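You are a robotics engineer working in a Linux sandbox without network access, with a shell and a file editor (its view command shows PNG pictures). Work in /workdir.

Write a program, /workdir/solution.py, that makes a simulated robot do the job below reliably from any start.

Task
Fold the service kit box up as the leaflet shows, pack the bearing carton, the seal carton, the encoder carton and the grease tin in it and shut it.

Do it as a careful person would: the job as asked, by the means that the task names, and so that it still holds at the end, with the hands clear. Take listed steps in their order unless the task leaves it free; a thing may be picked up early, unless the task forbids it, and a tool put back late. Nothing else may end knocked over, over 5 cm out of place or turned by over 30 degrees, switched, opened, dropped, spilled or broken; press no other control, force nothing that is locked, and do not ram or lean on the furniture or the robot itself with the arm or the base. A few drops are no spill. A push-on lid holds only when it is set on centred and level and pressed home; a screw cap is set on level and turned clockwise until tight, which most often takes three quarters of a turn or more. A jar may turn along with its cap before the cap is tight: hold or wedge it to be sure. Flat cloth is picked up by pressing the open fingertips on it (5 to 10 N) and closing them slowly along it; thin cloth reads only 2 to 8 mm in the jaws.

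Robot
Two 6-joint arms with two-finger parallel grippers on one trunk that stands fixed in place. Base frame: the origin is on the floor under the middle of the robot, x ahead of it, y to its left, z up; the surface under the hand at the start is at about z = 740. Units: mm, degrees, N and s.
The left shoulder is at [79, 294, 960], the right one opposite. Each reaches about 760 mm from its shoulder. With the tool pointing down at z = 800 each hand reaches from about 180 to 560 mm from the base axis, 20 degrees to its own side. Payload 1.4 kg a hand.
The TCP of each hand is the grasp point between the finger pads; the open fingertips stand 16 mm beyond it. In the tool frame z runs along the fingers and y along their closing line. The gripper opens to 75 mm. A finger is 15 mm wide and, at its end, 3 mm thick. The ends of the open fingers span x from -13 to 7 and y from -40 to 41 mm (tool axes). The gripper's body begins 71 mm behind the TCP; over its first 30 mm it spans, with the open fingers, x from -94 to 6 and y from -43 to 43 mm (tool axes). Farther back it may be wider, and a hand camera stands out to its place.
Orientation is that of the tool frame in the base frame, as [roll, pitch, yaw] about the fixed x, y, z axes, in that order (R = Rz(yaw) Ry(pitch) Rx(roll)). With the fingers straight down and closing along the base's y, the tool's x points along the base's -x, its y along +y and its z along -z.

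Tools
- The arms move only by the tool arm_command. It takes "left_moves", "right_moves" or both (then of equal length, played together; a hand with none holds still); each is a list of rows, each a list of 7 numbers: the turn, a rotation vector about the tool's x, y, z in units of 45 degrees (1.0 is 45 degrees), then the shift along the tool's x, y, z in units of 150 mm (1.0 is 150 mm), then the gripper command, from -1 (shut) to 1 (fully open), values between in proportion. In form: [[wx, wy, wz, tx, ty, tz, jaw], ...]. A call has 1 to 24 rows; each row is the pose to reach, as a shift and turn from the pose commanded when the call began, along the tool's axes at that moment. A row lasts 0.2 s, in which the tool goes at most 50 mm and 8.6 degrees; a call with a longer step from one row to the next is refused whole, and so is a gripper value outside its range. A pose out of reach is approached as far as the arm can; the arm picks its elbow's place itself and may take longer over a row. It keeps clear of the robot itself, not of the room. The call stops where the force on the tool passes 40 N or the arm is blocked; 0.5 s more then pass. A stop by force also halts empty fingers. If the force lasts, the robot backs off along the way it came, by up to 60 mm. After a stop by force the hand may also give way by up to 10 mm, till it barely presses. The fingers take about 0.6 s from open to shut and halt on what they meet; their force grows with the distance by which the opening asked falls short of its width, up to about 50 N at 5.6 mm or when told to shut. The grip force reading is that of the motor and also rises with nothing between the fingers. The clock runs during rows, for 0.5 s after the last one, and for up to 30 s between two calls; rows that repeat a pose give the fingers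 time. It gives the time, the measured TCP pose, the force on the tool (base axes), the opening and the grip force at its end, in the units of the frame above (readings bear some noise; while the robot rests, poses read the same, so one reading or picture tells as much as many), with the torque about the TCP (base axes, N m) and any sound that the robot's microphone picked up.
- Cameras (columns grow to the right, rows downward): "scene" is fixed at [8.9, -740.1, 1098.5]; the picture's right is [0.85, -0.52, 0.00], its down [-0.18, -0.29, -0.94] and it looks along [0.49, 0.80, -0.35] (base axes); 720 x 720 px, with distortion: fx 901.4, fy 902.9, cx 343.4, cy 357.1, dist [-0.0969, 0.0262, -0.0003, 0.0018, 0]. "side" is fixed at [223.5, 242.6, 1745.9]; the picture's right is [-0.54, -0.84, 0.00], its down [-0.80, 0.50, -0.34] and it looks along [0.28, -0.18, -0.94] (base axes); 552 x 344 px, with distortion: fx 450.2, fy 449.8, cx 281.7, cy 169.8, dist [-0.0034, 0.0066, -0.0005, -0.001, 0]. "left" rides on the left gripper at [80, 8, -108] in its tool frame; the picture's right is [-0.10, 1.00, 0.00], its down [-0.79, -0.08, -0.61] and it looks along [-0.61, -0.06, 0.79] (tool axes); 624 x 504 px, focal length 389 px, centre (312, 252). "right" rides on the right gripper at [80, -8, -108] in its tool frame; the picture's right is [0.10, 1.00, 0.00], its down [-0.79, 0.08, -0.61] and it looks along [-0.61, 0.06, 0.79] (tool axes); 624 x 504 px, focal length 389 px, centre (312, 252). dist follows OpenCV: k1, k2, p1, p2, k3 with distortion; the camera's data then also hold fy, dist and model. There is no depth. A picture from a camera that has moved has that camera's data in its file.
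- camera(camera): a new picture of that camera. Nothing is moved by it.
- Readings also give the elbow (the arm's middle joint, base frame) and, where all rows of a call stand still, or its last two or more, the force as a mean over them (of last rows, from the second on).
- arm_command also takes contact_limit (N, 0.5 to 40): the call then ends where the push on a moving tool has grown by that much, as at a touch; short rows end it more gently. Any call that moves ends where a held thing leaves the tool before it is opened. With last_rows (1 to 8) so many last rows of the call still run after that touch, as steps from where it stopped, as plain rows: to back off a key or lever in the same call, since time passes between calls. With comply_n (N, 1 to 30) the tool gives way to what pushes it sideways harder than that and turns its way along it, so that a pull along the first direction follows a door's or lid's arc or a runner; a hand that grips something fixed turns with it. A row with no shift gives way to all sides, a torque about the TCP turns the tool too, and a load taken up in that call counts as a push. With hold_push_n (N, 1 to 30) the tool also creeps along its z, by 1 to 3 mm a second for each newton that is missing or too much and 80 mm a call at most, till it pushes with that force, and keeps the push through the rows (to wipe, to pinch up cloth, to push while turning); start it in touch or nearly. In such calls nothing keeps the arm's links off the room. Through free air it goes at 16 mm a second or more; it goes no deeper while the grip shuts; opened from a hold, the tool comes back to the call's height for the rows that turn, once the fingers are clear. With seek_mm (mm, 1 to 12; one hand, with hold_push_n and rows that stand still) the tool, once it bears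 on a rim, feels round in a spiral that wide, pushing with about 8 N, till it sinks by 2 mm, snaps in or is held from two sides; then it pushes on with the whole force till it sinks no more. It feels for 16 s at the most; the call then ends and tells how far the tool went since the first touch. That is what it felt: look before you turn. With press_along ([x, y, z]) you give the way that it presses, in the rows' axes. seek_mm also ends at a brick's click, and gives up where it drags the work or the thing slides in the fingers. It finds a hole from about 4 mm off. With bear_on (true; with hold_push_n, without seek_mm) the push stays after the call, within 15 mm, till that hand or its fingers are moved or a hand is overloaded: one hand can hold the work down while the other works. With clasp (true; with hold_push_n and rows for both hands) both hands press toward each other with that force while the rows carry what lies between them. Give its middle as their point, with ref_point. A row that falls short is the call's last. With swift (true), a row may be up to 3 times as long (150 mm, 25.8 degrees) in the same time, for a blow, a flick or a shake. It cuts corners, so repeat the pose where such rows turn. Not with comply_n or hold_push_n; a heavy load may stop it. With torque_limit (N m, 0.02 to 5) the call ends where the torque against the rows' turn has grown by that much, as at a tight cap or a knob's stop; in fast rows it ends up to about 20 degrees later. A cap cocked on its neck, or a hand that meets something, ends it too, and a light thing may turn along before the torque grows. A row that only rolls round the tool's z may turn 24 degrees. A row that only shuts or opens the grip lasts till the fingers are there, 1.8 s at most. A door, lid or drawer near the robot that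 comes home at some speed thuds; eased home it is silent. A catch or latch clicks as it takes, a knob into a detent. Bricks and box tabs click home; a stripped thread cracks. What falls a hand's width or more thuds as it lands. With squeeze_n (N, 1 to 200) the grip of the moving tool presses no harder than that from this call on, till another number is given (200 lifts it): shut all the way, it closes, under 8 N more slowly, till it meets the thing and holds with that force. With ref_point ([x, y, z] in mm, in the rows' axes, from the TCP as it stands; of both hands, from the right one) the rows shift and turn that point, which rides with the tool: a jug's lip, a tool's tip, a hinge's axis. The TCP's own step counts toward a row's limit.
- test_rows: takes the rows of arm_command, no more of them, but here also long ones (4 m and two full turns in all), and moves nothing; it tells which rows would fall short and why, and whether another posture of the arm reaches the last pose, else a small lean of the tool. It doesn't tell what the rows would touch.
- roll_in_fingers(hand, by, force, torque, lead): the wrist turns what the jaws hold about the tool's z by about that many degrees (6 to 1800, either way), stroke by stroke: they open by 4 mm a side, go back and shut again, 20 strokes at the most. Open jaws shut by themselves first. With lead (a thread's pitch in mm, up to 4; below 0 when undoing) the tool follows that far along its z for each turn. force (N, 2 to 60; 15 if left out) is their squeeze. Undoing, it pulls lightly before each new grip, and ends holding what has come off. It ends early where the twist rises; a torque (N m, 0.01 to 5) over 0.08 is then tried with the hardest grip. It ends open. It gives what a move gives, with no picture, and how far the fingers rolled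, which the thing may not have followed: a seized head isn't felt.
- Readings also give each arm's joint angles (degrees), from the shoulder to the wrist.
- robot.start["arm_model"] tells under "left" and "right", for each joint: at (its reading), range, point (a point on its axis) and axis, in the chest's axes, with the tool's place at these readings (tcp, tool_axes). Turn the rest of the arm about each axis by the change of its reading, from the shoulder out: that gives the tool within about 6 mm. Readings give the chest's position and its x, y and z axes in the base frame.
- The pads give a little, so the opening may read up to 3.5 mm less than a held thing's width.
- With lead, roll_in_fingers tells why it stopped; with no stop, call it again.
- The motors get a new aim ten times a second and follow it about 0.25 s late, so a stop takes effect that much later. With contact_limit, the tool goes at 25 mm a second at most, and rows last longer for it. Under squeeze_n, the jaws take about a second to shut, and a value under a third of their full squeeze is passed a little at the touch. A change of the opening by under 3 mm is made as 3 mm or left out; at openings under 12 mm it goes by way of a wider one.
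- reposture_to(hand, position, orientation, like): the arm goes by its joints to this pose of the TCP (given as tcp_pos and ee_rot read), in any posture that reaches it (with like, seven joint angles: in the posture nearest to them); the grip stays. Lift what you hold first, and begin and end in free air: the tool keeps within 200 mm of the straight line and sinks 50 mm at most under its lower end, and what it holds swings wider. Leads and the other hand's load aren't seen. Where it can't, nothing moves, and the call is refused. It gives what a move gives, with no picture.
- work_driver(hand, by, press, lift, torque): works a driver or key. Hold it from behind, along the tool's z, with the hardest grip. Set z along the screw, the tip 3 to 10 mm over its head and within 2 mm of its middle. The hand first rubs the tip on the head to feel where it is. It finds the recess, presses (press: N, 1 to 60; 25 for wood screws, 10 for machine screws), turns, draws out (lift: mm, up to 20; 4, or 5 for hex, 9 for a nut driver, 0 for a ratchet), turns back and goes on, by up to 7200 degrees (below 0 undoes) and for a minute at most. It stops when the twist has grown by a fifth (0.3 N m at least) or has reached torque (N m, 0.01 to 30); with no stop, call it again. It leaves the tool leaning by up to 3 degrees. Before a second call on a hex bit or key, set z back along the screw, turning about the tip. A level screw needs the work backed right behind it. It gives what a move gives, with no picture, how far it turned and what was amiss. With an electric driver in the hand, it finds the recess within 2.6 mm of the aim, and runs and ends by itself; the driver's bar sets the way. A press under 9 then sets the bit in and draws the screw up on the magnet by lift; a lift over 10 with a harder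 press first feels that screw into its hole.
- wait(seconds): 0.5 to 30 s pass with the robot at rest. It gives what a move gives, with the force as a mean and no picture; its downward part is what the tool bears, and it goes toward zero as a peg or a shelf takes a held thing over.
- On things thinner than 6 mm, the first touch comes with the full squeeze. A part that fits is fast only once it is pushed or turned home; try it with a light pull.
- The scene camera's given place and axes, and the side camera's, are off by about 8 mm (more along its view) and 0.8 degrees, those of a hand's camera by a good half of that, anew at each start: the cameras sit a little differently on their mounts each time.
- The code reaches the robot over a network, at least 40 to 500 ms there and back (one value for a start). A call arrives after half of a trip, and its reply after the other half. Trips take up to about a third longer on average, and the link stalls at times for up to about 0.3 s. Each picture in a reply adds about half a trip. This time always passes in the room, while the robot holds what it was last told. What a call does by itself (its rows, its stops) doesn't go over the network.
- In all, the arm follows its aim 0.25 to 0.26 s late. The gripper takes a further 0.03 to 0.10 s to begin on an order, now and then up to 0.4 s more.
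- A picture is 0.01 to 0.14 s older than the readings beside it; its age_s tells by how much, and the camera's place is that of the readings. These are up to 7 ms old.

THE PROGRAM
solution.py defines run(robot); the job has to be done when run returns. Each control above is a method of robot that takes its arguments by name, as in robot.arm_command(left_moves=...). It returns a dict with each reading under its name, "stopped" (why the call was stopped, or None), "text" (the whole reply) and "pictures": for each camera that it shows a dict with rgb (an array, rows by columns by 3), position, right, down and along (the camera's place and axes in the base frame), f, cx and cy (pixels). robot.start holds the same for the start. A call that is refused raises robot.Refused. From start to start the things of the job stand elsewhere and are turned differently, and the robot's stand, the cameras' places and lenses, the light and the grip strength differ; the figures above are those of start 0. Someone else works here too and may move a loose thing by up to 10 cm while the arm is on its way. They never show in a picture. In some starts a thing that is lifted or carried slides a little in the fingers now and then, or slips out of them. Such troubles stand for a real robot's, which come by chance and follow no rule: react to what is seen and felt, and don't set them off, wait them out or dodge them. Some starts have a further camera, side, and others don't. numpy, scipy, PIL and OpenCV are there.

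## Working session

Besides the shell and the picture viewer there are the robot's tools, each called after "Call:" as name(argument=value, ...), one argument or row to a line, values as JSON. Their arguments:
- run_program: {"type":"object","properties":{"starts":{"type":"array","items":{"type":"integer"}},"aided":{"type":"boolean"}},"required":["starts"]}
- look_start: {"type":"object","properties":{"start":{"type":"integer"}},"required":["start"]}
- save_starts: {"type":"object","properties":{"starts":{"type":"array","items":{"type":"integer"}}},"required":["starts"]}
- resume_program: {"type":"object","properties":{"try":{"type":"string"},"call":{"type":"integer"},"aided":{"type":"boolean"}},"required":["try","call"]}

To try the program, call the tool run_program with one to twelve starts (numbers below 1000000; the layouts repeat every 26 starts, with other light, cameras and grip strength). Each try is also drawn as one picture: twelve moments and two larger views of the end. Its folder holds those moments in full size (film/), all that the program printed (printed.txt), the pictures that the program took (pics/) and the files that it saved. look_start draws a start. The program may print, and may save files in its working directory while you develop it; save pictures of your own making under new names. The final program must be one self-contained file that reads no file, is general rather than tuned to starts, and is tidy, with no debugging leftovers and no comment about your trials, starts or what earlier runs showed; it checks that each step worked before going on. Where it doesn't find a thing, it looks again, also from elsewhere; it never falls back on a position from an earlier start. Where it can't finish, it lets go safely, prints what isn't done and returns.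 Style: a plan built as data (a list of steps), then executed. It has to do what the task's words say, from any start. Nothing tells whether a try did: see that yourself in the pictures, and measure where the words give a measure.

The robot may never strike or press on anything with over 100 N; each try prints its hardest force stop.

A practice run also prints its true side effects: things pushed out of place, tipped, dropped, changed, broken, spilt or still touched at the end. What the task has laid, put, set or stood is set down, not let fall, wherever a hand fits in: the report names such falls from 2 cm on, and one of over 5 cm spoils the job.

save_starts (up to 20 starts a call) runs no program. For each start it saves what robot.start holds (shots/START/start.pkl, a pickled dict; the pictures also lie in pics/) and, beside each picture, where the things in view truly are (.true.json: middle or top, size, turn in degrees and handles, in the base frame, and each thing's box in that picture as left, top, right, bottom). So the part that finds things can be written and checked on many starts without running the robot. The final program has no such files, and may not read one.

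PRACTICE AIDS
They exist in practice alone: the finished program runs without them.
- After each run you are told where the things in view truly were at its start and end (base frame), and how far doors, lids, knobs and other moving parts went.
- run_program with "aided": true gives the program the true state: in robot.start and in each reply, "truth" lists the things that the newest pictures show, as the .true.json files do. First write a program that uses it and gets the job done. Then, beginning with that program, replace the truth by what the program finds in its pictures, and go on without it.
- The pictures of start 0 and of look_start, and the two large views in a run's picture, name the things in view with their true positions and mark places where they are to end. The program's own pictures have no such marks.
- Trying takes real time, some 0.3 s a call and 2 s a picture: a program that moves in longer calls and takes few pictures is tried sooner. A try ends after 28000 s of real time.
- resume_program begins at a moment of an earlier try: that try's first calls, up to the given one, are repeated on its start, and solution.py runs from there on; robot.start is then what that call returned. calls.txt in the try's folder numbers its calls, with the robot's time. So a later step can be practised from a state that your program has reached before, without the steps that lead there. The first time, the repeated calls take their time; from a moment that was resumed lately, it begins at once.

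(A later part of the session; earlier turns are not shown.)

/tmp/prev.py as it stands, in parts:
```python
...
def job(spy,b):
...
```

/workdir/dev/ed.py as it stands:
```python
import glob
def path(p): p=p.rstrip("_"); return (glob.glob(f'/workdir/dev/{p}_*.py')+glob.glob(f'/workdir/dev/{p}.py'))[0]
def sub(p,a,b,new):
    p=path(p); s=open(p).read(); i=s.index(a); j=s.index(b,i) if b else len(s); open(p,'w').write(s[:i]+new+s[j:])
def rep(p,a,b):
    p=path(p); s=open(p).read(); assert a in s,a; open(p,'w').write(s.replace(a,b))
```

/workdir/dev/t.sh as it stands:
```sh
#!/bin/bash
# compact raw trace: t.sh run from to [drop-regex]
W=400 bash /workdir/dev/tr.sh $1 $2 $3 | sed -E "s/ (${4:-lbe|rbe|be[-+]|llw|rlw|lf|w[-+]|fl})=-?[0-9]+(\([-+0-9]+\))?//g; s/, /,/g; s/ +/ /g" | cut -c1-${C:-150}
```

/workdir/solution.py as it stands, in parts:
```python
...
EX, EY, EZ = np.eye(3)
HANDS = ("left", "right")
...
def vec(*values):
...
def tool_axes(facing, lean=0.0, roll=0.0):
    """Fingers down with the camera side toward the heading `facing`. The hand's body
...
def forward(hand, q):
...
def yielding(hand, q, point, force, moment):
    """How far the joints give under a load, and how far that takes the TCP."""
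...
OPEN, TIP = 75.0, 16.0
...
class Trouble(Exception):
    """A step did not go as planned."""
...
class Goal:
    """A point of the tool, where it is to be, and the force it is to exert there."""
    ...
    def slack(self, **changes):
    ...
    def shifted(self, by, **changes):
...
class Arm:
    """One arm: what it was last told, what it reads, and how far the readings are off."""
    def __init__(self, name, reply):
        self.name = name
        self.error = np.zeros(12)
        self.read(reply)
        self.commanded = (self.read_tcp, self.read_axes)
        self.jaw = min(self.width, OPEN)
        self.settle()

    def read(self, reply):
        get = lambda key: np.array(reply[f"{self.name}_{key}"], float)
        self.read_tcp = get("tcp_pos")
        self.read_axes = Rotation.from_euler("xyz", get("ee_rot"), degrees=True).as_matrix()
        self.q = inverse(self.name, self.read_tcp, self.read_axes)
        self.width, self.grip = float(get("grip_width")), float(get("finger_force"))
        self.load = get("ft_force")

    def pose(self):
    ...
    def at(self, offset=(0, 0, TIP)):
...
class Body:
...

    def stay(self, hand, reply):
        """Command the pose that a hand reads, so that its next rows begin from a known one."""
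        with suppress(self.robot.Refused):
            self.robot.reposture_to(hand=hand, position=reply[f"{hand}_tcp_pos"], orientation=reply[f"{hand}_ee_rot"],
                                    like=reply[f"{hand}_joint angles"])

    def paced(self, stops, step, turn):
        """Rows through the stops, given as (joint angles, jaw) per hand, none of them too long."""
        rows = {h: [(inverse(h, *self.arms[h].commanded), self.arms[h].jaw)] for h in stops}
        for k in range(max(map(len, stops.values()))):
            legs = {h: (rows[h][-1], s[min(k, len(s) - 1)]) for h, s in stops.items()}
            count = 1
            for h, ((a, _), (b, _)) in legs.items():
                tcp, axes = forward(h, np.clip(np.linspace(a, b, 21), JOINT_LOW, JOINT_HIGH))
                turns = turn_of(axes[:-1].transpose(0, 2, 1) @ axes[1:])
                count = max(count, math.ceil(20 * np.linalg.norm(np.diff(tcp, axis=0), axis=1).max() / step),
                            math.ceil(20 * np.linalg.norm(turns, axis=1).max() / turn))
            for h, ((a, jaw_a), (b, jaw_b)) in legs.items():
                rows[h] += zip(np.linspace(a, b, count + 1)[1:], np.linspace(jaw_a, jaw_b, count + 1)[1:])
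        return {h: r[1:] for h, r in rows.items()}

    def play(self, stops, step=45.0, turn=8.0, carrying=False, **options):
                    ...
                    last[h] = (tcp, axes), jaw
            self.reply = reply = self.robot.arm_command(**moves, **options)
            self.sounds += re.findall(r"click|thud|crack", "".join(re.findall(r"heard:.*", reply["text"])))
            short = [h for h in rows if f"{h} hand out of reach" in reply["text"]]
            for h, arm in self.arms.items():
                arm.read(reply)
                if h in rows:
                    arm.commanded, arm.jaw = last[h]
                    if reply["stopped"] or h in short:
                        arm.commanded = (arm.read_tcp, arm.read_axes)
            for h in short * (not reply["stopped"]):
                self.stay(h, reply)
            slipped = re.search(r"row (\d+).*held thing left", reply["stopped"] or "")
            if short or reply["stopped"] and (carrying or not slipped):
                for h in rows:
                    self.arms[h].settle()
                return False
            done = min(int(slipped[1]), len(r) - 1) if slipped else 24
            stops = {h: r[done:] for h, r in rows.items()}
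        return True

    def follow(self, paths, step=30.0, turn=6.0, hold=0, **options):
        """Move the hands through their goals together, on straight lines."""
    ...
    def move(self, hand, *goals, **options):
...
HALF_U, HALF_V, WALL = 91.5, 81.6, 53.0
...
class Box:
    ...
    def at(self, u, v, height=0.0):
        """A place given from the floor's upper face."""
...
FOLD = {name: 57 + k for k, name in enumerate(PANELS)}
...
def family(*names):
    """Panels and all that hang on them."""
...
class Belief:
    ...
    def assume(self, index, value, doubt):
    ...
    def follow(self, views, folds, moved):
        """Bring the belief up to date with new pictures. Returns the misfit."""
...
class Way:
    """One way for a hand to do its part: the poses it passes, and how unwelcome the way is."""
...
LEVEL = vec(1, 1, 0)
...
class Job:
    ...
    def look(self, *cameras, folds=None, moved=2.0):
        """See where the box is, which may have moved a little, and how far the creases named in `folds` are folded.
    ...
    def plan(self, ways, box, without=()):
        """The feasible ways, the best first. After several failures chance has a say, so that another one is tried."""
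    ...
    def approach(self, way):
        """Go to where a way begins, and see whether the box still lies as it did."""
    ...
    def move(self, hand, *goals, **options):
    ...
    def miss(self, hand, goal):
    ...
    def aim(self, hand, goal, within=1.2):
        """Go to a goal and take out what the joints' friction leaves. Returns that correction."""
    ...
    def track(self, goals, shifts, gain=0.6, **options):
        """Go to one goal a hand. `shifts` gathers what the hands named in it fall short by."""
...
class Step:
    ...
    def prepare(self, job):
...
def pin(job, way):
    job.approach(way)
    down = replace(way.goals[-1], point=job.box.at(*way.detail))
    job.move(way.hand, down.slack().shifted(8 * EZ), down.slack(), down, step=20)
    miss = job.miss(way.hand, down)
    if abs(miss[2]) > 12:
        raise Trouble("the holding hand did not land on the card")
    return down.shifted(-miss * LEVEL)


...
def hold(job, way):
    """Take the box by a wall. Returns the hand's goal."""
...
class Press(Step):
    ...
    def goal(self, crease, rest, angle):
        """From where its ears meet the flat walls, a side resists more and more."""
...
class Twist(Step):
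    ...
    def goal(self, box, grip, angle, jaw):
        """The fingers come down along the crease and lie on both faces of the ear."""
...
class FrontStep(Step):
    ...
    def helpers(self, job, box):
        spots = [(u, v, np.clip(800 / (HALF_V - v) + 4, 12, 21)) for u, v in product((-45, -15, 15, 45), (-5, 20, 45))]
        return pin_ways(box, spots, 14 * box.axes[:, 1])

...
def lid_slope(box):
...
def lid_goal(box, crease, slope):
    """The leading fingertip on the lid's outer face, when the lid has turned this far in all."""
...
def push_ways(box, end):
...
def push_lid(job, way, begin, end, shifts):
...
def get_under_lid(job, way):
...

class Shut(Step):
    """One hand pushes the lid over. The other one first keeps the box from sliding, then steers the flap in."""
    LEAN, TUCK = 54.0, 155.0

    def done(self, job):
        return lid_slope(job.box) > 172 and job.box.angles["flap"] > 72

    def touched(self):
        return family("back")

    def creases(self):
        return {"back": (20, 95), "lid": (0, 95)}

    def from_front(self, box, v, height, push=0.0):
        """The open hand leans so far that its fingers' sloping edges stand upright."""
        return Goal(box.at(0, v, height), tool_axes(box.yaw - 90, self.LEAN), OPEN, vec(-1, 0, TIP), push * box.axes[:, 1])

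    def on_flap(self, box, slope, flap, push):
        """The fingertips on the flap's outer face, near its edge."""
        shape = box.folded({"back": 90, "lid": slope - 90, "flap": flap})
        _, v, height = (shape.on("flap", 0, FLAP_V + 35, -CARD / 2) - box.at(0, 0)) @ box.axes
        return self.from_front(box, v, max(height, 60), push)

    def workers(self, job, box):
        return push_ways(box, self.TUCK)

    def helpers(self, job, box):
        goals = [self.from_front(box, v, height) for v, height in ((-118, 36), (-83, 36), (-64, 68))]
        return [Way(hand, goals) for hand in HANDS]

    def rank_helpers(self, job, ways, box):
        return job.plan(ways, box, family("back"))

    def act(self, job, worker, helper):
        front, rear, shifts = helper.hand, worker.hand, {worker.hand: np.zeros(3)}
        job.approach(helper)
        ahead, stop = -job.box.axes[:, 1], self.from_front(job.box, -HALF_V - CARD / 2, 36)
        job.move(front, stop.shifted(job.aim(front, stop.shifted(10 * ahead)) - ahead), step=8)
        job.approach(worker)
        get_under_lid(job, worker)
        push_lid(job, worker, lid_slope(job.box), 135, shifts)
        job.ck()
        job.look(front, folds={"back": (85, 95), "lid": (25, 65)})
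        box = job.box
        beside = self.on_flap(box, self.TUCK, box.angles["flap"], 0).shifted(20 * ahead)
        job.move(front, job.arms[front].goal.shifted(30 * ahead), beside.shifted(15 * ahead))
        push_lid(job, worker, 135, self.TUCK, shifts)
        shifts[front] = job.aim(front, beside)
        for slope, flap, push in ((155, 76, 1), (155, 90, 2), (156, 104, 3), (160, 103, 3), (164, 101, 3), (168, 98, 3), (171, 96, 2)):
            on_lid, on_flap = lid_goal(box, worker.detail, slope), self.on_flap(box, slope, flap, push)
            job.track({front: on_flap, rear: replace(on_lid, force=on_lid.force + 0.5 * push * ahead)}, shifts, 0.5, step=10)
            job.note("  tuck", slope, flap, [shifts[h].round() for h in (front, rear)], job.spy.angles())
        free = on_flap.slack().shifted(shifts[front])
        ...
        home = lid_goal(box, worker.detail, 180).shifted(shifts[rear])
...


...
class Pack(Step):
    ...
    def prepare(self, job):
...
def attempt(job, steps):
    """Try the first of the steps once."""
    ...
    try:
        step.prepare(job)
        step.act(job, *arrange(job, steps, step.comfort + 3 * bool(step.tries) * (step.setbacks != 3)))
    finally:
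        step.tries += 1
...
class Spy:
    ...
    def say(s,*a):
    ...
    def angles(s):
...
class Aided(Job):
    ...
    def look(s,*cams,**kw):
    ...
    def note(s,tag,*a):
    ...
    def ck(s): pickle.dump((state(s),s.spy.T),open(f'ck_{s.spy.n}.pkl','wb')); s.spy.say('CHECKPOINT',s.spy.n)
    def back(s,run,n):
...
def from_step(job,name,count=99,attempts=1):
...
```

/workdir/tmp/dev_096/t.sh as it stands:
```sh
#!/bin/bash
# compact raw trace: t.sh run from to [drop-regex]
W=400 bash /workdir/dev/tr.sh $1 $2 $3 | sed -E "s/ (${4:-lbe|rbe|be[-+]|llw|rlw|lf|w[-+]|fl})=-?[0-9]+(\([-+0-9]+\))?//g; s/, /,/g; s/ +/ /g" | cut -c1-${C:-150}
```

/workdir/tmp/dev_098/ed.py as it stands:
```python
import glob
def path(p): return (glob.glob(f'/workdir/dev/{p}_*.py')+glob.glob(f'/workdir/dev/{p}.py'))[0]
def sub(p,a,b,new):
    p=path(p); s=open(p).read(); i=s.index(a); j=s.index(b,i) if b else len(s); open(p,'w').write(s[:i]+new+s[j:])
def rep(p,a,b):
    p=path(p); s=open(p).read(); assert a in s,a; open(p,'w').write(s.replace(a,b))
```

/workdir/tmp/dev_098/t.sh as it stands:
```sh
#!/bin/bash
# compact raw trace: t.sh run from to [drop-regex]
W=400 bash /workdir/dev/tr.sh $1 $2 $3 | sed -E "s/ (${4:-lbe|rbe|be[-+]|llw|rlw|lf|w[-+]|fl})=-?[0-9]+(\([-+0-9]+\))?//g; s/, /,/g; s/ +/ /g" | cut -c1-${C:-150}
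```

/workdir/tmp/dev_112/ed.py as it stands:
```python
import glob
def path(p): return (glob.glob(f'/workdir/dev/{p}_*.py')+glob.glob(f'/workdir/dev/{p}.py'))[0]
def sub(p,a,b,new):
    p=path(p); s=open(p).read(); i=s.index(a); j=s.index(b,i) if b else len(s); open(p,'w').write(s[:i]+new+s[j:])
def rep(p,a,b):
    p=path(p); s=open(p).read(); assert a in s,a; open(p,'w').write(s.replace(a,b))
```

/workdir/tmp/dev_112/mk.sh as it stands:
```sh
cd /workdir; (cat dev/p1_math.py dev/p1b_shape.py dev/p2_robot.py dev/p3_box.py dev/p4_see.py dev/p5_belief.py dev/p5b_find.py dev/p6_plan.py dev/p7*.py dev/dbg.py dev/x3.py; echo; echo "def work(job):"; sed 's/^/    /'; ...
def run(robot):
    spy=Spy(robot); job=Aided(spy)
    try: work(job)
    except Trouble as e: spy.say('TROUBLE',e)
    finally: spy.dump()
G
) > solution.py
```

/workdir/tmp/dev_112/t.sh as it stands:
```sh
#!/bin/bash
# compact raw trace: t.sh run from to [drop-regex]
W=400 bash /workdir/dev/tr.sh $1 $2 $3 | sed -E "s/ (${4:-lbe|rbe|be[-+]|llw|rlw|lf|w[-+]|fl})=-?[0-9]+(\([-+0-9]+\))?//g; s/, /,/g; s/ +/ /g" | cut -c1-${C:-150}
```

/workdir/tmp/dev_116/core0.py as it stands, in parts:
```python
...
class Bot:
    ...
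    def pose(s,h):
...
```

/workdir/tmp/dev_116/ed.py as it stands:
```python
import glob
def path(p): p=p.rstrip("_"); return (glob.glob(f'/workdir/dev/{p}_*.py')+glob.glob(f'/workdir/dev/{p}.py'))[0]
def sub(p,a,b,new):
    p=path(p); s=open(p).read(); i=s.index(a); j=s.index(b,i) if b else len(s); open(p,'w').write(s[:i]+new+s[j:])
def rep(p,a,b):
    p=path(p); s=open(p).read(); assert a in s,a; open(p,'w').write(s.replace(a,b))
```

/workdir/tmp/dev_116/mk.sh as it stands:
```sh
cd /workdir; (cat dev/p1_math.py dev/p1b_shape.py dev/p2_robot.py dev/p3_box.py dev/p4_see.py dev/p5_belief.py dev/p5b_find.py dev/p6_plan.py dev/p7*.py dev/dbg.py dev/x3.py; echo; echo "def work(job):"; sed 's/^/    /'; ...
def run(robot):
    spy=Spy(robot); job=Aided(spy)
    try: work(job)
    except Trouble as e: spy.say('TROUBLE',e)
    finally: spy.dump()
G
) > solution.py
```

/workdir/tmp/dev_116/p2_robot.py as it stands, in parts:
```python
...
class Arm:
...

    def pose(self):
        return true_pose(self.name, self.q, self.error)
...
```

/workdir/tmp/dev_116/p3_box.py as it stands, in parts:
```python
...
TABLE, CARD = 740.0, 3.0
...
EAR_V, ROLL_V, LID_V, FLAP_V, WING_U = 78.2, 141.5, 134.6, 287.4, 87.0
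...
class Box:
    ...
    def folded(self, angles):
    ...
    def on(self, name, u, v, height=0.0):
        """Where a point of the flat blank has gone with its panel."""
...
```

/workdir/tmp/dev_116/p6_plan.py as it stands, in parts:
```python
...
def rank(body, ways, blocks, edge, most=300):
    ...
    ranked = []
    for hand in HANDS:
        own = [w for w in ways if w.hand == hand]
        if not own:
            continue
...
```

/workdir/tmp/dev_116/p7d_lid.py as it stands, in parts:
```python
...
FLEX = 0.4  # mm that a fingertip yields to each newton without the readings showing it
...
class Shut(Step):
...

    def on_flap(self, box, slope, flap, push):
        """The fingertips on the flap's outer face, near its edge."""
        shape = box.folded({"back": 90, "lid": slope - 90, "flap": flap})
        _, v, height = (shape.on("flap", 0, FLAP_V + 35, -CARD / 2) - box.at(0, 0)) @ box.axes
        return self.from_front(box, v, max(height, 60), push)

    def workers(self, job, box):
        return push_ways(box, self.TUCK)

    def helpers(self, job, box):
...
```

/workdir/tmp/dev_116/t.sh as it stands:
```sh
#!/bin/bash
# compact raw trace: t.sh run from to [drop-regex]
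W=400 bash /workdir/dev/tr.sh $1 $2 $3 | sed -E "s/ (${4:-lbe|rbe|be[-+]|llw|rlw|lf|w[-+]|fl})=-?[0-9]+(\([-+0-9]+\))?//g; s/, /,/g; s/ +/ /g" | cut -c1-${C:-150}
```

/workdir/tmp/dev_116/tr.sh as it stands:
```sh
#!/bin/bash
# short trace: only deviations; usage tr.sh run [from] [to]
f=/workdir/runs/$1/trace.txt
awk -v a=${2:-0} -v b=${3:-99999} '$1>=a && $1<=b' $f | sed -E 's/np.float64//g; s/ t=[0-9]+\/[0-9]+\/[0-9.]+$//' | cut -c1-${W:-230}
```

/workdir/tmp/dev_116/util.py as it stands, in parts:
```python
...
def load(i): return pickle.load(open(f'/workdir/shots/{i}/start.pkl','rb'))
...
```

```bash
cd /workdir; cat > tmp/e2.py <<'EOF'
from ed import *
sub('p7d','class Shut(Step):','','''class Shut(Step):
    """One hand pushes the lid over. The other one first keeps the box from sliding, then steers the flap in."""
    LEAN, TUCK = 54.0, 144.0
    # The lid's slope and the added push on it, then the place of the steering fingertips and their push on the flap.
    TUCKING = ((144, 0, -82, 76, 1), (144, 0, -73, 76, 3), (145, 0, -66, 76, 5), (146, 0, -61, 76, 6), (152, 1, -61, 70, 6),
               (157, 2, -62, 64, 6), (160, 4, -63, 63, 6), (163, 6, -64, 63, 5.5), (165, 7, -66, 63, 5), (168, 6, -70, 63, 3))

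    def done(self, job):
        """Only the flap's hold inside the front wall keeps the lid down."""
        return lid_slope(job.box) > 172

    def touched(self):
        return family("back")

    def creases(self):
        return {"back": (20, 95), "lid": (0, 95)}

    def from_front(self, box, v, height, push=0.0):
        """The open hand leans so far that its fingers' sloping edges stand upright."""
        return Goal(box.at(0, v, height), tool_axes(box.yaw - 90, self.LEAN), OPEN, vec(-5, 0, TIP), push * box.axes[:, 1])

    def workers(self, job, box):
        return push_ways(box, 160)

    def helpers(self, job, box):
        goals = [self.from_front(box, v, height) for v, height in ((-116, 39), (-81, 39), (-61, 76))]
        return [Way(hand, goals) for hand in HANDS]

    def rank_helpers(self, job, ways, box):
        return job.plan(ways, box, family("back"))

    def act(self, job, worker, helper):
        front, rear, shifts = helper.hand, worker.hand, {worker.hand: np.zeros(3)}
        job.approach(helper)
        ahead, stop = -job.box.axes[:, 1], self.from_front(job.box, -HALF_V + 1, 39)
        job.move(front, stop.shifted(job.aim(front, stop.shifted(10 * ahead)) - ahead), step=8)
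        job.approach(worker)
        get_under_lid(job, worker)
        push_lid(job, worker, lid_slope(job.box), 135, shifts)
        job.look(front, folds={"back": (75, 95), "lid": (25, 65)})
        job.ck()
        box = job.box
        beside = self.from_front(box, -100, 76)
        job.move(front, job.arms[front].goal.shifted(20 * ahead), beside.shifted(10 * ahead))
        push_lid(job, worker, 135, self.TUCK, shifts)
        shifts[front] = job.aim(front, beside)
        for slope, press, v, height, push in self.TUCKING:
            on_lid, on_flap = lid_goal(box, worker.detail, slope), self.from_front(box, v, height, push)
            on_lid = replace(on_lid, force=on_lid.force + 0.5 * push * ahead - press * EZ)
            job.track({front: on_flap, rear: on_lid}, shifts, 0.5, step=10)
            job.note("  tuck", slope, v, [job.miss(h, g).round() for h, g in ((front, on_flap), (rear, on_lid))], [job.arms[h].load.round() for h in (front, rear)], job.spy.angles())
        free = on_flap.slack().shifted(shifts[front])
        job.follow({front: [free, free.shifted(40 * ahead + 10 * EZ)], rear: [lid_goal(box, worker.detail, 170).shifted(shifts[rear])]}, step=12)
        home = lid_goal(box, worker.detail, 180).shifted(shifts[rear])
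        job.move(rear, home, step=12, hold=3)
        job.move(rear, home.slack(), home.slack().shifted(70 * EZ - 30 * ahead))
        flap = box.angles["flap"]
        job.belief.assume([FOLD["flap"]], 88, 1.0)
        job.look(front, rear, folds={"back": (60, 95), "lid": (45, 95)})
        if not self.done(job):
            job.belief.assume([FOLD["flap"]], flap, 10.0)
            raise Trouble("it did not stay shut")
''')
# bookkeeping
rep('p2','''        self.jaw = min(self.width, OPEN)
''','''        self.jaw, self.unsure = min(self.width, OPEN), False
''')
rep('p2','''        self.load = get("ft_force")
''','''        self.load, self.torque = get("ft_force"), get("wrist_torque")

    def has_let_up(self):
        """Whether its load shows that the arm no longer aims where it was told. It does so after a stop, and when jaws open from a hold."""
        turns, _ = yielding(self.name, self.q, self.read_tcp, -self.load, -self.torque)
        stray = np.linalg.norm(forward(self.name, self.q + turns)[0] - self.commanded[0])
        return stray > 20 + 0.15 * np.linalg.norm(self.commanded[0] - self.read_tcp)
''')
sub('p2','    def stay(self, hand, reply):','    def paced(','''    def align(self, hand):
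        """Give a hand its commanded pose outright, so that its next rows begin from a known one."""
        arm = self.arms[hand]
        position, axes = arm.commanded
        with suppress(self.robot.Refused):
            self.reply = self.robot.reposture_to(hand=hand, position=position.tolist(), like=list(self.reply[f"{hand}_joint angles"]),
                                                 orientation=Rotation.from_matrix(axes).as_euler("xyz", degrees=True).tolist())
            arm.read(self.reply)
        arm.unsure = False

''')
rep('p2','''                    if reply["stopped"] or h in short:
                        arm.commanded = (arm.read_tcp, arm.read_axes)
            for h in short * (not reply["stopped"]):
                self.stay(h, reply)
''','''                if reply["stopped"] and h in rows or h in short or arm.has_let_up():
                    self.robot.say("   ! let up", h, (arm.commanded[0] - arm.read_tcp).round(), arm.load.round())
                    arm.commanded, arm.unsure = (arm.read_tcp, arm.read_axes), True
            for h in short * (not reply["stopped"]):
                self.align(h)
''')
rep('p7f','''    try:
        step.prepare(job)
''','''    for hand, arm in job.arms.items():
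        if arm.unsure:
            job.body.align(hand)
    try:
        step.prepare(job)
''')
rep('p7','    return down.shifted(-miss * LEVEL)\n','    return down\n')
rep('p7','''    miss = job.miss(way.hand, down)
    if abs(miss[2]) > 12:''','''    if abs(job.miss(way.hand, down)[2]) > 12:''')
rep('p7c','np.clip(800 / (HALF_V - v) + 4, 12, 21)','np.clip(800 / (HALF_V - v) + 4, 12, 16)')
EOF
cd dev; PYTHONPATH=. python3 ../tmp/e2.py; cd ..; cat > tmp/b1.txt <<'EOF'
run={8:('116_start8',1075),14:('116_start14',940),11:('116_start11',934)}
p=job.body.robot.r.start['right_tcp_pos']
import pickle as P
best=min(run.values(),key=lambda r:np.linalg.norm(P.load(open(f'/workdir/runs/{r[0]}/ck_{r[1]}.pkl','rb'))[0]['arms']['right']['read_tcp']-p))
job.back(*best)
from_step(job,'shut lid',1,3)
EOF
bash dev/mk.sh < tmp/b1.txt; python3 -c "import solution"; ls runs/116_start11/ck_93*; python3 - <<'EOF'
import pickle,numpy as np,sys
sys.path.insert(0,'/workdir')
from solution import *
# test implied aim on checkpoints
import glob
for run in ('116_start8','116_start14','116_start1'):
    L={n:r for n,_,r,_ in pickle.load(open(f'/workdir/runs/{run}/log.pkl','rb'))}
    out=[]
    for f in sorted(glob.glob(f'/workdir/runs/{run}/look_*.pkl'),key=lambda f:int(f.split('_')[-1][:-4])):
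        n=int(f.split('_')[-1][:-4]); d=pickle.load(open(f,'rb'))[0]
        while n>0 and 'left_tcp_pos' not in L[n]: n-=1
        if n==0: continue
        for h in HANDS:
            a=Arm(h,L[n]); a.commanded=d['arms'][h]['commanded']
            t,_=yielding(h,a.q,a.read_tcp,-a.load,-a.torque)
            out.append((n,h[0],round(np.linalg.norm(forward(h,a.q+t)[0]-a.commanded[0])),round(np.linalg.norm(a.commanded[0]-a.read_tcp))))
    print(run,np.percentile([o[2] for o in out],[50,90,97]),[o for o in out if o[2]>14])
EOF
```

```text
runs/116_start11/ck_934.pkl
116_start8 [ 7. 25. 34.] [(29, 'l', 15, 1), (32, 'l', 28, 3), (47, 'l', 32, 2), (73, 'l', 17, 4), (77, 'l', 21, 0), (166, 'r', 18, 1), (197, 'l', 18, 4), (200, 'l', 35, 4), (228, 'r', 24, 4), (242, 'r', 23, 4), (257, 'r', 18, 5), (260, 'r', 22, 2), (263, 'l', 29, 1), (281, 'r', 21, 1), (323, 'l', 29, 4), (358, 'l', 17, 36), (371, 'l', 28, 1), (374, 'r', 15, 2), (384, 'r', 30, 6), (402, 'l', 22, 3), (417, 'r', 17, 3), (441, 'l', 18, 4), (449, 'l', 17, 78), (458, 'l', 25, 81), (458, 'r', 15, 4), (465, 'r', 19, 2), (473, 'l', 23, 81), (473, 'r', 16, 1), (477, 'l', 15, 1), (480, 'r', 25, 2), (489, 'r', 18, 3), (493, 'l', 18, 2), (496, 'l', 15, 78), (504, 'l', 28, 81), (504, 'r', 20, 2), (511, 'r', 25, 2), (522, 'l', 17, 85), (526, 'l', 19, 2), (529, 'l', 24, 90), (564, 'l', 17, 10), (595, 'l', 22, 9), (598, 'l', 41, 8), (633, 'l', 21, 10), (636, 'l', 28, 8), (654, 'l', 15, 13), (665, 'l', 51, 18), (668, 'l', 16, 5), (679, 'r', 23, 5), (713, 'l', 16, 3), (742, 'l', 27, 3), (755, 'l', 27, 4), (774, 'l', 31, 5), (789, 'l', 22, 9), (792, 'r', 15, 5), (839, 'r', 25, 2), (851, 'r', 37, 4), (879, 'r', 20, 4), (888, 'r', 35, 3), (906, 'r', 22, 4), (945, 'r', 43, 5), (952, 'r', 30, 5), (959, 'l', 28, 8), (968, 'r', 35, 2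), (986, 'l', 43, 7), (993, 'l', 46, 5), (1002, 'r', 27, 6), (1023, 'r', 15, 6), (1031, 'r', 34, 3), (1038, 'r', 33, 7), (1045, 'r', 15, 5), (1059, 'l', 66, 7), (1067, 'l', 27, 10), (1074, 'l', 39, 5), (1095, 'l', 22, 20), (1114, 'l', 20, 4), (1124, 'l', 28, 4), (1135, 'r', 17, 2), (1152, 'l', 19, 28), (1171, 'l', 16, 5), (1180, 'l', 17, 5), (1196, 'r', 17, 3), (1232, 'l', 22, 5), (1253, 'l', 18, 6), (1253, 'r', 24, 5), (1278, 'r', 23, 3), (1291, 'r', 26, 4), (1300, 'r', 31, 3), (1332, 'r', 15, 2), (1337, 'r', 18, 6), (1345, 'l', 23, 9), (1355, 'l', 29, 44), (1374, 'l', 19, 8), (1384, 'l', 29, 6), (1395, 'r', 20, 6), (1411, 'r', 20, 5), (1422, 'l', 27, 3), (1422, 'r', 15, 4), (1432, 'l', 18, 26), (1451, 'l', 17, 9), (1472, 'l', 19, 4), (1472, 'r', 25, 4), (1489, 'l', 20, 44), (1511, 'r', 25, 6), (1525, 'l', 15, 28), (1544, 'l', 34, 6)]
116_start14 [ 8. 27. 37.] [(17, 'r', 20, 3), (31, 'r', 15, 1), (42, 'r', 23, 3), (45, 'r', 22, 2), (81, 'l', 21, 2), (93, 'r', 37, 4), (108, 'r', 31, 6), (123, 'r', 19, 7), (141, 'r', 29, 8), (158, 'r', 16, 44), (166, 'l', 15, 3), (186, 'r', 22, 5), (204, 'l', 19, 1), (207, 'r', 17, 3), (220, 'r', 15, 10), (239, 'l', 48, 2), (239, 'r', 18, 14), (243, 'l', 17, 55), (253, 'l', 16, 55), (253, 'r', 24, 12), (257, 'l', 22, 3), (260, 'r', 18, 3), (292, 'r', 15, 23), (302, 'l', 21, 5), (307, 'r', 29, 14), (324, 'l', 41, 2), (333, 'l', 15, 5), (341, 'l', 15, 73), (350, 'l', 30, 75), (350, 'r', 27, 9), (357, 'r', 16, 9), (366, 'l', 22, 75), (366, 'r', 32, 10), (373, 'l', 17, 73), (373, 'r', 15, 6), (384, 'l', 23, 75), (388, 'l', 30, 2), (391, 'l', 20, 73), (391, 'r', 19, 10), (402, 'l', 19, 76), (406, 'l', 15, 2), (411, 'l', 19, 86), (447, 'l', 84, 72), (451, 'l', 99, 65), (461, 'r', 19, 5), (478, 'l', 16, 3), (506, 'l', 29, 4), (509, 'l', 21, 5),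 (524, 'l', 15, 3), (528, 'r', 29, 3), (558, 'r', 32, 3), (571, 'l', 22, 3), (582, 'l', 24, 3), (599, 'l', 23, 4), (615, 'l', 19, 2), (630, 'l', 16, 3), (666, 'l', 19, 3), (680, 'l', 16, 2), (695, 'l', 29, 2), (720, 'l', 17, 4), (723, 'r', 17, 4), (731, 'l', 18, 4), (741, 'r', 26, 4), (766, 'r', 27, 5), (782, 'r', 30, 4), (802, 'r', 30, 5), (823, 'r', 23, 6), (853, 'r', 59, 2), (860, 'r', 28, 1), (891, 'r', 50, 7), (898, 'r', 25, 1), (905, 'l', 34, 2), (912, 'l', 51, 1), (919, 'l', 37, 4), (932, 'l', 31, 2), (939, 'l', 48, 6), (942, 'r', 23, 5), (958, 'l', 24, 14), (976, 'l', 20, 5), (995, 'r', 32, 4), (1007, 'r', 17, 1), (1019, 'r', 20, 1), (1043, 'r', 30, 2)]
116_start1 [ 7.5 23.  40. ] [(17, 'r', 25, 2), (29, 'r', 15, 3), (32, 'r', 23, 2), (46, 'r', 16, 2), (86, 'r', 18, 3), (108, 'l', 17, 2), (117, 'l', 24, 5), (149, 'r', 17, 2), (163, 'r', 34, 4), (178, 'r', 48, 17), (191, 'l', 34, 4), (197, 'r', 15, 6), (215, 'l', 36, 2), (218, 'l', 22, 67), (218, 'r', 15, 7), (239, 'l', 44, 2), (255, 'l', 47, 5), (263, 'l', 60, 1), (276, 'l', 40, 6), (283, 'r', 16, 10), (300, 'r', 15, 14), (326, 'r', 18, 18), (329, 'r', 18, 11), (332, 'r', 21, 17), (341, 'l', 15, 3), (341, 'r', 23, 17), (348, 'r', 22, 31), (358, 'r', 18, 31), (365, 'r', 23, 8), (390, 'l', 20, 64), (397, 'r', 15, 10), (408, 'l', 15, 64), (408, 'r', 17, 12), (412, 'l', 15, 1), (417, 'r', 20, 7), (444, 'r', 17, 18), (448, 'l', 48, 1), (463, 'r', 21, 8), (501, 'l', 73, 64), (501, 'r', 17, 13), (505, 'l', 49, 55), (505, 'r', 16, 14), (515, 'r', 23, 4), (520, 'l', 16, 3), (546, 'l', 17, 4), (564, 'l', 28, 2), (579, 'l', 18, 6), (582, 'l', 31, 4), (643, 'l', 21, 3), (672, 'l', 16, 1), (710, 'l', 34, 5), (722, 'l', 20, 7), (725, 'l', 24, 7), (737, 'l', 30, 7), (752, 'l', 20, 17), (755, 'l', 31, 10), (770, 'l', 16, 12), (773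, 'r', 38, 7), (781, 'l', 19, 9), (792, 'r', 23, 7), (826, 'r', 23, 1), (872, 'r', 17, 6), (878, 'r', 24, 1), (885, 'r', 32, 3), (892, 'r', 17, 6), (905, 'l', 21, 4), (912, 'l', 40, 4), (933, 'l', 21, 6), (979, 'l', 17, 5)]
```

```bash
cd /workdir; python3 - <<'EOF'
import pickle,numpy as np,sys
sys.path.insert(0,'/workdir')
from solution import *
import glob
allr=[]
for run in [f'116_start{k}' for k in (1,3,6,7,8,9,10,11,12,13,14,15)]:
    L={n:r for n,_,r,_ in pickle.load(open(f'/workdir/runs/{run}/log.pkl','rb'))}
    out=[]
    for f in sorted(glob.glob(f'/workdir/runs/{run}/look_*.pkl')+glob.glob(f'/workdir/runs/{run}/ck_*.pkl'),key=lambda f:int(f.split('_')[-1][:-4])):
        n=int(f.split('_')[-1][:-4]); d=pickle.load(open(f,'rb'))[0]
        while n>0 and 'left_tcp_pos' not in L[n]: n-=1
        if n==0: continue
        for h in HANDS:
            a=Arm(h,L[n]); a.commanded=d['arms'][h]['commanded']
            t,_=yielding(h,a.q,a.read_tcp,-a.load,-a.torque)
            e=a.commanded[0]-a.read_tcp; i=forward(h,a.q+t)[0]-a.read_tcp
            if np.linalg.norm(e)>25: out.append((n,h[0],round(np.linalg.norm(e)),round(float(i@e/(e@e)),2))); allr.append(out[-1][3])
    print(run,sorted(set(o for o in out if o[3]<0.65)))
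print(np.percentile(allr,[10,25,50,75,90]))
EOF
```

```text
116_start1 [(485, 'l', 65, 0.6), (485, 'r', 25, 0.34), (501, 'l', 64, -0.14), (505, 'l', 55, 0.1)]
116_start3 []
116_start6 [(477, 'l', 87, 0.06), (477, 'r', 69, -0.13), (481, 'l', 50, 0.04), (481, 'r', 63, -0.27)]
116_start7 []
116_start8 [(542, 'l', 75, 0.6), (1152, 'l', 28, 0.57), (1355, 'l', 44, 0.55)]
116_start9 [(454, 'l', 62, 0.59)]
116_start10 []
116_start11 []
116_start12 [(446, 'l', 77, -0.23), (450, 'l', 72, -0.05)]
116_start13 [(614, 'l', 71, -0.12), (619, 'l', 124, 0.13)]
116_start14 [(350, 'l', 75, 0.62), (426, 'l', 76, 0.57), (447, 'l', 72, -0.18), (451, 'l', 65, -0.52)]
116_start15 [(599, 'l', 82, -0.05), (603, 'l', 61, -0.59)]
[0.68 0.8  0.9  1.01 1.13]
```

```bash
cd /workdir; cat > tmp/e2.py <<'EOF'
from ed import *
sub('p2','        stray = np.linalg.norm(forward(self.name','    def pose(self):','''        borne, told = forward(self.name, self.q + turns)[0] - self.read_tcp, self.commanded[0] - self.read_tcp
        return np.linalg.norm(told) > 35 and borne @ told < 0.3 * told @ told

''')
rep('p2','self.jaw, self.unsure = min(self.width, OPEN), False','self.jaw = min(self.width, OPEN)')
rep('p2','        arm.unsure = False\n','')
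rep('p2','arm.commanded, arm.unsure = (arm.read_tcp, arm.read_axes), True','arm.commanded = (arm.read_tcp, arm.read_axes)')
rep('p7f','''    for hand, arm in job.arms.items():
        if arm.unsure:
            job.body.align(hand)
''','''    for hand in HANDS:
        job.body.align(hand)
''')
EOF
cd dev; PYTHONPATH=. python3 ../tmp/e2.py; cd ..; bash dev/mk.sh < tmp/b1.txt; python3 -c "import solution"
```

```text
(no output)
```

Call:
resume_program(
  try="116_start8",
  call=1075,
  aided=true,
)

```text
start 8: the program ran to its end; ended at 2211 s after 163 calls; force stops 0; side effects: none; picture: runs/118_start8/film.png
truly, at the start (base frame, mm): service kit box middle [389.0, -81.0, 741.0], turned 13.0 degrees; bearing carton middle [468.0, -325.0, 748.0], turned -98.0 degrees; service kit box inside top [389.0, -80.0, 743.0], turned 13.0 degrees; seal carton middle [383.0, -419.0, 748.0], turned -50.0 degrees; encoder carton middle [424.0, 321.0, 749.0], turned -75.0 degrees; grease tin middle [627.0, 139.0, 749.0], turned -59.0 degrees; service kit box lid middle [342.0, 125.0, 741.0], turned to -0.0 degrees (shut 90.0, open 0.0); service kit box left lid wing middle [237.0, 104.0, 741.0], turned to 0.0 degrees (shut 90.0, open 0.0); service kit box back wall middle [365.0, 24.0, 741.0], turned to -0.0 degrees (shut 90.0, open 0.0); service kit box lid flap middle [320.0, 220.0, 741.0], turned to 0.0 degrees (shut 90.0, open 0.0); service kit box left back ear middle [250.0, -3.0, 741.0], turned to 0.0 degrees (shut 90.0, open 0.0); service kit box right lid wing middle [446.0, 152.0, 741.0], turned to 0.0 degrees (shut 90.0, open 0.0); service kit box right back ear middle [480.0, 50.0, 741.0], turned to 0.0 degrees (shut 90.0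, open 0.0); service kit box left front ear middle [299.0, -213.0, 741.0], turned to -0.0 degrees (shut 90.0, open 0.0); service kit box wall top middle [421.0, -216.0, 741.0], turned to -0.0 degrees (shut 90.0, open 0.0); service kit box inner wall middle [427.0, -245.0, 741.0], turned to -0.0 degrees (shut 90.0, open 0.0)
truly, at the end (base frame, mm): service kit box middle [449.0, -108.0, 741.0], turned -2.0 degrees; bearing carton middle [406.0, -137.0, 751.0], turned 88.0 degrees; service kit box inside top [449.0, -106.0, 743.0], turned -2.0 degrees; seal carton middle [485.0, -137.0, 751.0], turned -2.0 degrees; encoder carton middle [408.0, -73.0, 752.0], turned -9.0 degrees; grease tin middle [491.0, -74.0, 752.0], turned -30.0 degrees; service kit box lid flap middle [451.0, -30.0, 954.0], turned to -6.5 degrees (shut 90.0, open 0.0); service kit box left lid wing middle [365.0, -28.0, 856.0], turned to 91.5 degrees (shut 90.0, open 0.0); service kit box wall top middle [446.0, -186.0, 795.0], turned to 80.5 degrees (shut 90.0, open 0.0); service kit box lid middle [452.0, -10.0, 858.0], turned to 51.3 degrees (shut 90.0, open 0.0); service kit box inner wall middle [446.0, -182.0, 770.0], turned to 98.6 degrees (shut 90.0, open 0.0); service kit box right lid wing middle [538.0, -34.0, 856.0], turned to 90.7 degrees (shut 90.0, open 0.0); service kit box front wall middle [446.0, -189.0, 768.0], turned to 89.6 degrees (shut 90.0, open 0.0); service kit box left side middle [358.0, -105.0, 768.0], turned to 91.4 degrees (shut 90.0, open 0.0); service kit box left back ear middle [390.0, -27.0, 767.0], turned to 88.5 degrees (shut 90.0, open 0.0); service kit box right side middle [540.0, -111.0, 768.0], turned to 91.3 degrees (shut 90.0, open 0.0)
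truly, parts that move: service kit box lid turns from 90 (shut) to 0 (open) degrees: -0 at the start, -1.5 to 92.3 on the way, 51.3 at the end; service kit box left lid wing turns from 90 (shut) to 0 (open) degrees: 0 at the start, 0 to 169.9 on the way, 91.5 at the end; service kit box back wall turns from 90 (shut) to 0 (open) degrees: -0 at the start, -1.4 to 90.7 on the way, 51.6 at the end; service kit box lid flap turns from 90 (shut) to 0 (open) degrees: 0 at the start, -48 to 125.9 on the way, -6.5 at the end; service kit box left back ear turns from 90 (shut) to 0 (open) degrees: 0 at the start, -17.9 to 156 on the way, 88.5 at the end; service kit box right lid wing turns from 90 (shut) to 0 (open) degrees: 0 at the start, 0 to 170.2 on the way, 90.7 at the end; service kit box right back ear turns from 90 (shut) to 0 (open) degrees: 0 at the start, -16.7 to 155.3 on the way, 88.4 at the end; service kit box left front ear turns from 90 (shut) to 0 (open) degrees: -0 at the start, -17.9 to 156.3 on the way, 89.6 at the end
shut lid: it did not stay shut
shut lid: it did not stay shut
shut lid: it did not stay shut
```

```bash
cd /workdir; cat > dev/s.sh <<'EOF'
#!/bin/bash
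C=260 bash /workdir/dev/t.sh $1 $2 $3 'xx' | sed -E 's/ (lfe|rfe|lbe|rbe|wt|iw|fw|ls|rs|s-|s\+|fe-|fe\+|be-|be\+|fr|to|in|llw|rlw)=[0-9]+(\([-+0-9]+\))?//g; s/array//g; s/[()]//g; s/\.([],])/\1/g; s/, +/,/g; s/\[ +/[/g' | grep -v 'slope [0-9][0-9] \|slope 1[02]\|CHECK'
EOF
bash dev/s.sh 118_start8 1075 1190
```

```text
1077 == shut lid ['left',0,-1,10,0.4,'right',[],0.2]
1080 look r [[3,0,-1]] [46,4] box 428,-81,0 d-8,6,1.4 ba=32 w-=92 w+=92 fl=70 
1087 look l [[-2,-2,0]] [0,12,277,0,670,1] box 429,-79,0 d-7,7,1.2 ba=32 w-=92 w+=92 fl=70 
1095 slope 135 [1. 5. -8] [-3. 2. 0] l=43 bw=90 lf=70 @436,-85,-1
1097 look r ba,li [[1,0,0]] [45,7,250,15] box 429,-80,0 d-7,5,1.1 ba=90 li=43 w-=92 w+=92 fl=70 
1099 slope 144 [-0. 6. -8] [0. 1. 3] l=53 bw=90 lf=70 @436,-85,-1
1103 tuck 144 -82 [[-1,-3,-1],[-1,2,0]] [[3,-1,-1],[1,1,4]] l=54 bw=90 lf=70 @436,-85,-1
1104 tuck 144 -73 [[0,-5,-2],[-1,2,-1]] [[7,-4,-3],[1,1,3]] l=53 bw=90 lf=75 @436,-85,-1
1105 tuck 145 -66 [[1,-3,-2],[-1,1,-3]] [[4,-4,-2],[3,4,3]] l=52 bw=90 lf=81 @436,-86,-1
1106 tuck 146 -61 [[1,-2,-2],[-1,0,-5]] [[-2,-3,-1],[2,3,4]] l=51 bw=90 lf=88 @436,-87,-1
1107 tuck 152 -61 [[2,-2,-0],[-1,-2,-8]] [[1,-3,-2],[2,6,9]] l=53 bw=90 lf=93 @436,-87,-1
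1108 tuck 157 -62 [[2,-1,2],[-1,-1,-9]] [[-0,-3,-2],[0,7,10]] l=56 bw=90 lf=95 @436,-87,-1
1109 tuck 160 -63 [[2,0,3],[-0,-1,-9]] [[3,-5,-3],[-5,12,15]] l=57 bw=90 lf=94 @436,-88,-1
1110 tuck 163 -64 [[1,1,3],[-1,-1,-12]] [[-1,-3,-2],[-3,11,20]] l=57 bw=90 lf=93 @436,-89,-1
1111 tuck 165 -66 [[1,1,3],[-1,-0,-13]] [[-2,-2,-1],[-5,13,22]] l=57 bw=90 lf=93 @437,-91,-1
1112 tuck 168 -70 [[-1,4,3],[-4,5,-16]] [[-5,0,-4],[-4,10,20]] l=57 bw=90 lf=93 @440,-97,-1
1119 look rl ba,li [[1,7,0],[0,8,0]] [66,30,20,14,222,67,464,1] box 429,-87,-0 d-7,7,0.8 ba=75 li=56 w-=91 w+=91 fl=-7+95 
1119 TROUBLE shut lid it did not stay shut
1131 look sslr ba,li [[-1,-1,0],[0,2,1]] [294,62,472,0,51,17,93,47] box 429,-88,-1 d-7,6,0.5 ba=51 li=50 w-=91 w+=91 fl=-7+77 
1133 == shut lid ['left',0,-1,10,0.2,'right',[],0.2]
1137 look r [[0,2,0]] [55,24,242,8,531,4] box 429,-90,-0 d-7,4,0.6 ba=51 li=50 w-=91 w+=91 
1145 look l [[-1,-3,0]] [31,32,238,11,523,2] box 429,-87,-1 d-6,6,0.5 ba=51 li=49 w-=91 w+=91 
1150 slope 135 [2. 8. -24] [-3. 6. 9] l=56 bw=72 lf=-6 @439,-96,-1
1152 look r ba,li [[-3,2,-1]] [46,3,233,8] box 432,-90,-1 d-7,6,0.4 ba=72+3 li=56-5 w-=91 w+=90 
1154 slope 144 [-0. 8. -24] [-6. 4. 13] l=58 bw=86 lf=-6 @439,-97,-2
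1157 tuck 144 -82 [[1,-5,-1],[-3,8,-17]] [[1,-1,0],[3,-0,10]] l=58 bw=87 lf=-6 @439,-97,-2
1158 tuck 144 -73 [[2,-6,-5],[-3,10,-17]] [[1,-3,0],[-4,4,11]] l=57 bw=90 lf=-7 @440,-97,-2
1159 tuck 145 -66 [[-1,-9,-12],[-3,9,-18]] [[1,-6,0],[1,4,12]] l=56 bw=89 lf=-7 @440,-97,-1
1160 tuck 146 -61 [[-4,-6,-11],[-3,8,-19]] [[-5,-2,3],[1,4,13]] l=56 bw=88 lf=-8 @440,-97,-1
1161 tuck 152 -61 [[-4,-5,-6],[-3,6,-24]] [[1,-3,2],[-6,8,13]] l=63 bw=90 lf=-38 @440,-97,-1
1162 tuck 157 -62 [[-2,-4,-3],[-3,5,-28]] [[0,-2,2],[-7,9,18]] l=66 bw=90 lf=-46 @440,-97,-1
1163 tuck 160 -63 [[-1,-2,1],[-4,4,-30]] [[6,-4,0],[1,8,22]] l=68 bw=90 lf=-47 @440,-98,-1
1164 tuck 163 -64 [[1,-0,3],[-4,4,-31]] [[-1,-1,2],[-6,10,26]] l=68 bw=90 lf=-46 @441,-98,-1
1165 tuck 165 -66 [[2,-0,3],[-5,4,-32]] [[-1,-1,1],[-5,10,28]] l=68 bw=91 lf=-43 @441,-98,-1
1166 tuck 168 -70 [[2,0,2],[-5,4,-33]] [[-0,2,1],[-5,11,28]] l=67 bw=91 lf=-39 @441,-99,-1
1172 look rl ba,li [[-2,6,0],[-2,6,1]] [51,41,19,4,185,44] box 434,-96,-1 d-8,4,0.3 ba=76 li=56-9 w-=90 w+=92 fl=-7+95 
1172 TROUBLE shut lid it did not stay shut
1184 look sslr ba,li [[-2,-2,0],[-1,-1,1]] [294,0,457,0,47,15,98,1] box 436,-94,-1 d-6,7,0.3 ba=51 li=50 w-=90 w+=92 
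1186 == shut lid ['left',0,-1,10,0.2,'right',[],0.3]
1190 look r [[0,2,0]] [47,25,222,0,518,3] box 435,-96,-1 d-7,5,0.4 ba=51 li=50 w-=90 w+=92 
```

```bash
cd /workdir; cat > tmp/e2.py <<'EOF'
from ed import *
sub('p7d','    LEAN, TUCK = 54.0, 144.0','    def done(self, job):\n        """Only','''    LEAN = 54.0
    # The lid's slope, the flap's angle, the push on the flap and the added push on the lid.
    TUCKING = ((152, 76, 1, 0), (153, 88, 3.5, 0), (154, 100, 6, 0), (154, 108, 7.5, 0), (154, 108, 7.5, 0), (158, 108, 7.5, 0),
               (162, 107, 7.5, 0), (166, 104, 7, 1), (168, 103, 7, 2), (171, 96, 4, 2))

''')
rep('p7d','''    def workers(self, job, box):
        return push_ways(box, 160)
''','''    def on_flap(self, box, slope, flap, push):
        """The fingertips on the flap's outer face. The push takes the lid back till its wings meet the ears."""
        shape = box.folded({"back": 90 - min(push, 4), "lid": slope - 90 + min(push, 4), "flap": flap})
        _, v, height = (shape.on("flap", 0, FLAP_V + 27, FLEX * push - CARD / 2) - box.at(0, 0)) @ box.axes
        return self.from_front(box, v, max(height, 63), push)

    def workers(self, job, box):
        return push_ways(box, 160)
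''')
sub('p7d','        push_lid(job, worker, lid_slope(job.box), 135, shifts)','        flap = box.angles["flap"]','''        push_lid(job, worker, lid_slope(job.box), 135, shifts)
        job.move(front, job.arms[front].goal.shifted(25 * ahead), self.from_front(job.box, -112, 100))
        push_lid(job, worker, 135, 150, shifts)
        job.look(front, folds={"back": (80, 95), "lid": (45, 80)})
        job.ck()
        box = job.box
        seen = lid_slope(box)
        shifts[front] = job.aim(front, self.on_flap(box, seen + 1, box.angles["flap"], 0).shifted(18 * ahead))
        for slope, flap, push, press in self.TUCKING:
            on_flap = self.on_flap(box, max(slope + (seen - 150) * np.clip((166 - slope) / 12, 0, 1), seen), flap, push)
            on_lid = lid_goal(box, worker.detail, slope - 3)
            on_lid = replace(on_lid, force=on_lid.force + 0.5 * push * ahead - press * EZ)
            job.track({front: on_flap, rear: on_lid}, shifts, 0.5, step=10)
            job.note("  tuck", slope, flap, [job.miss(h, g).round() for h, g in ((front, on_flap), (rear, on_lid))], [job.arms[h].load.round() for h in (front, rear)], job.spy.angles())
        if job.miss(rear, on_lid)[2] < -7:
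            raise Trouble("the flap did not go in")
        free = on_flap.slack().shifted(shifts[front])
        job.follow({front: [free, free.shifted(40 * ahead + 6 * EZ)], rear: [lid_goal(box, worker.detail, 172).shifted(shifts[rear])]}, step=12)
        home = lid_goal(box, worker.detail, 180).shifted(shifts[rear])
        job.move(rear, home, step=12, hold=3)
        job.move(rear, home.slack(), home.slack().shifted(70 * EZ - 30 * ahead))
''')
EOF
cd dev; PYTHONPATH=. python3 ../tmp/e2.py; cd ..; bash dev/mk.sh < tmp/b1.txt; python3 -c "import solution"
```

```text
(no output)
```

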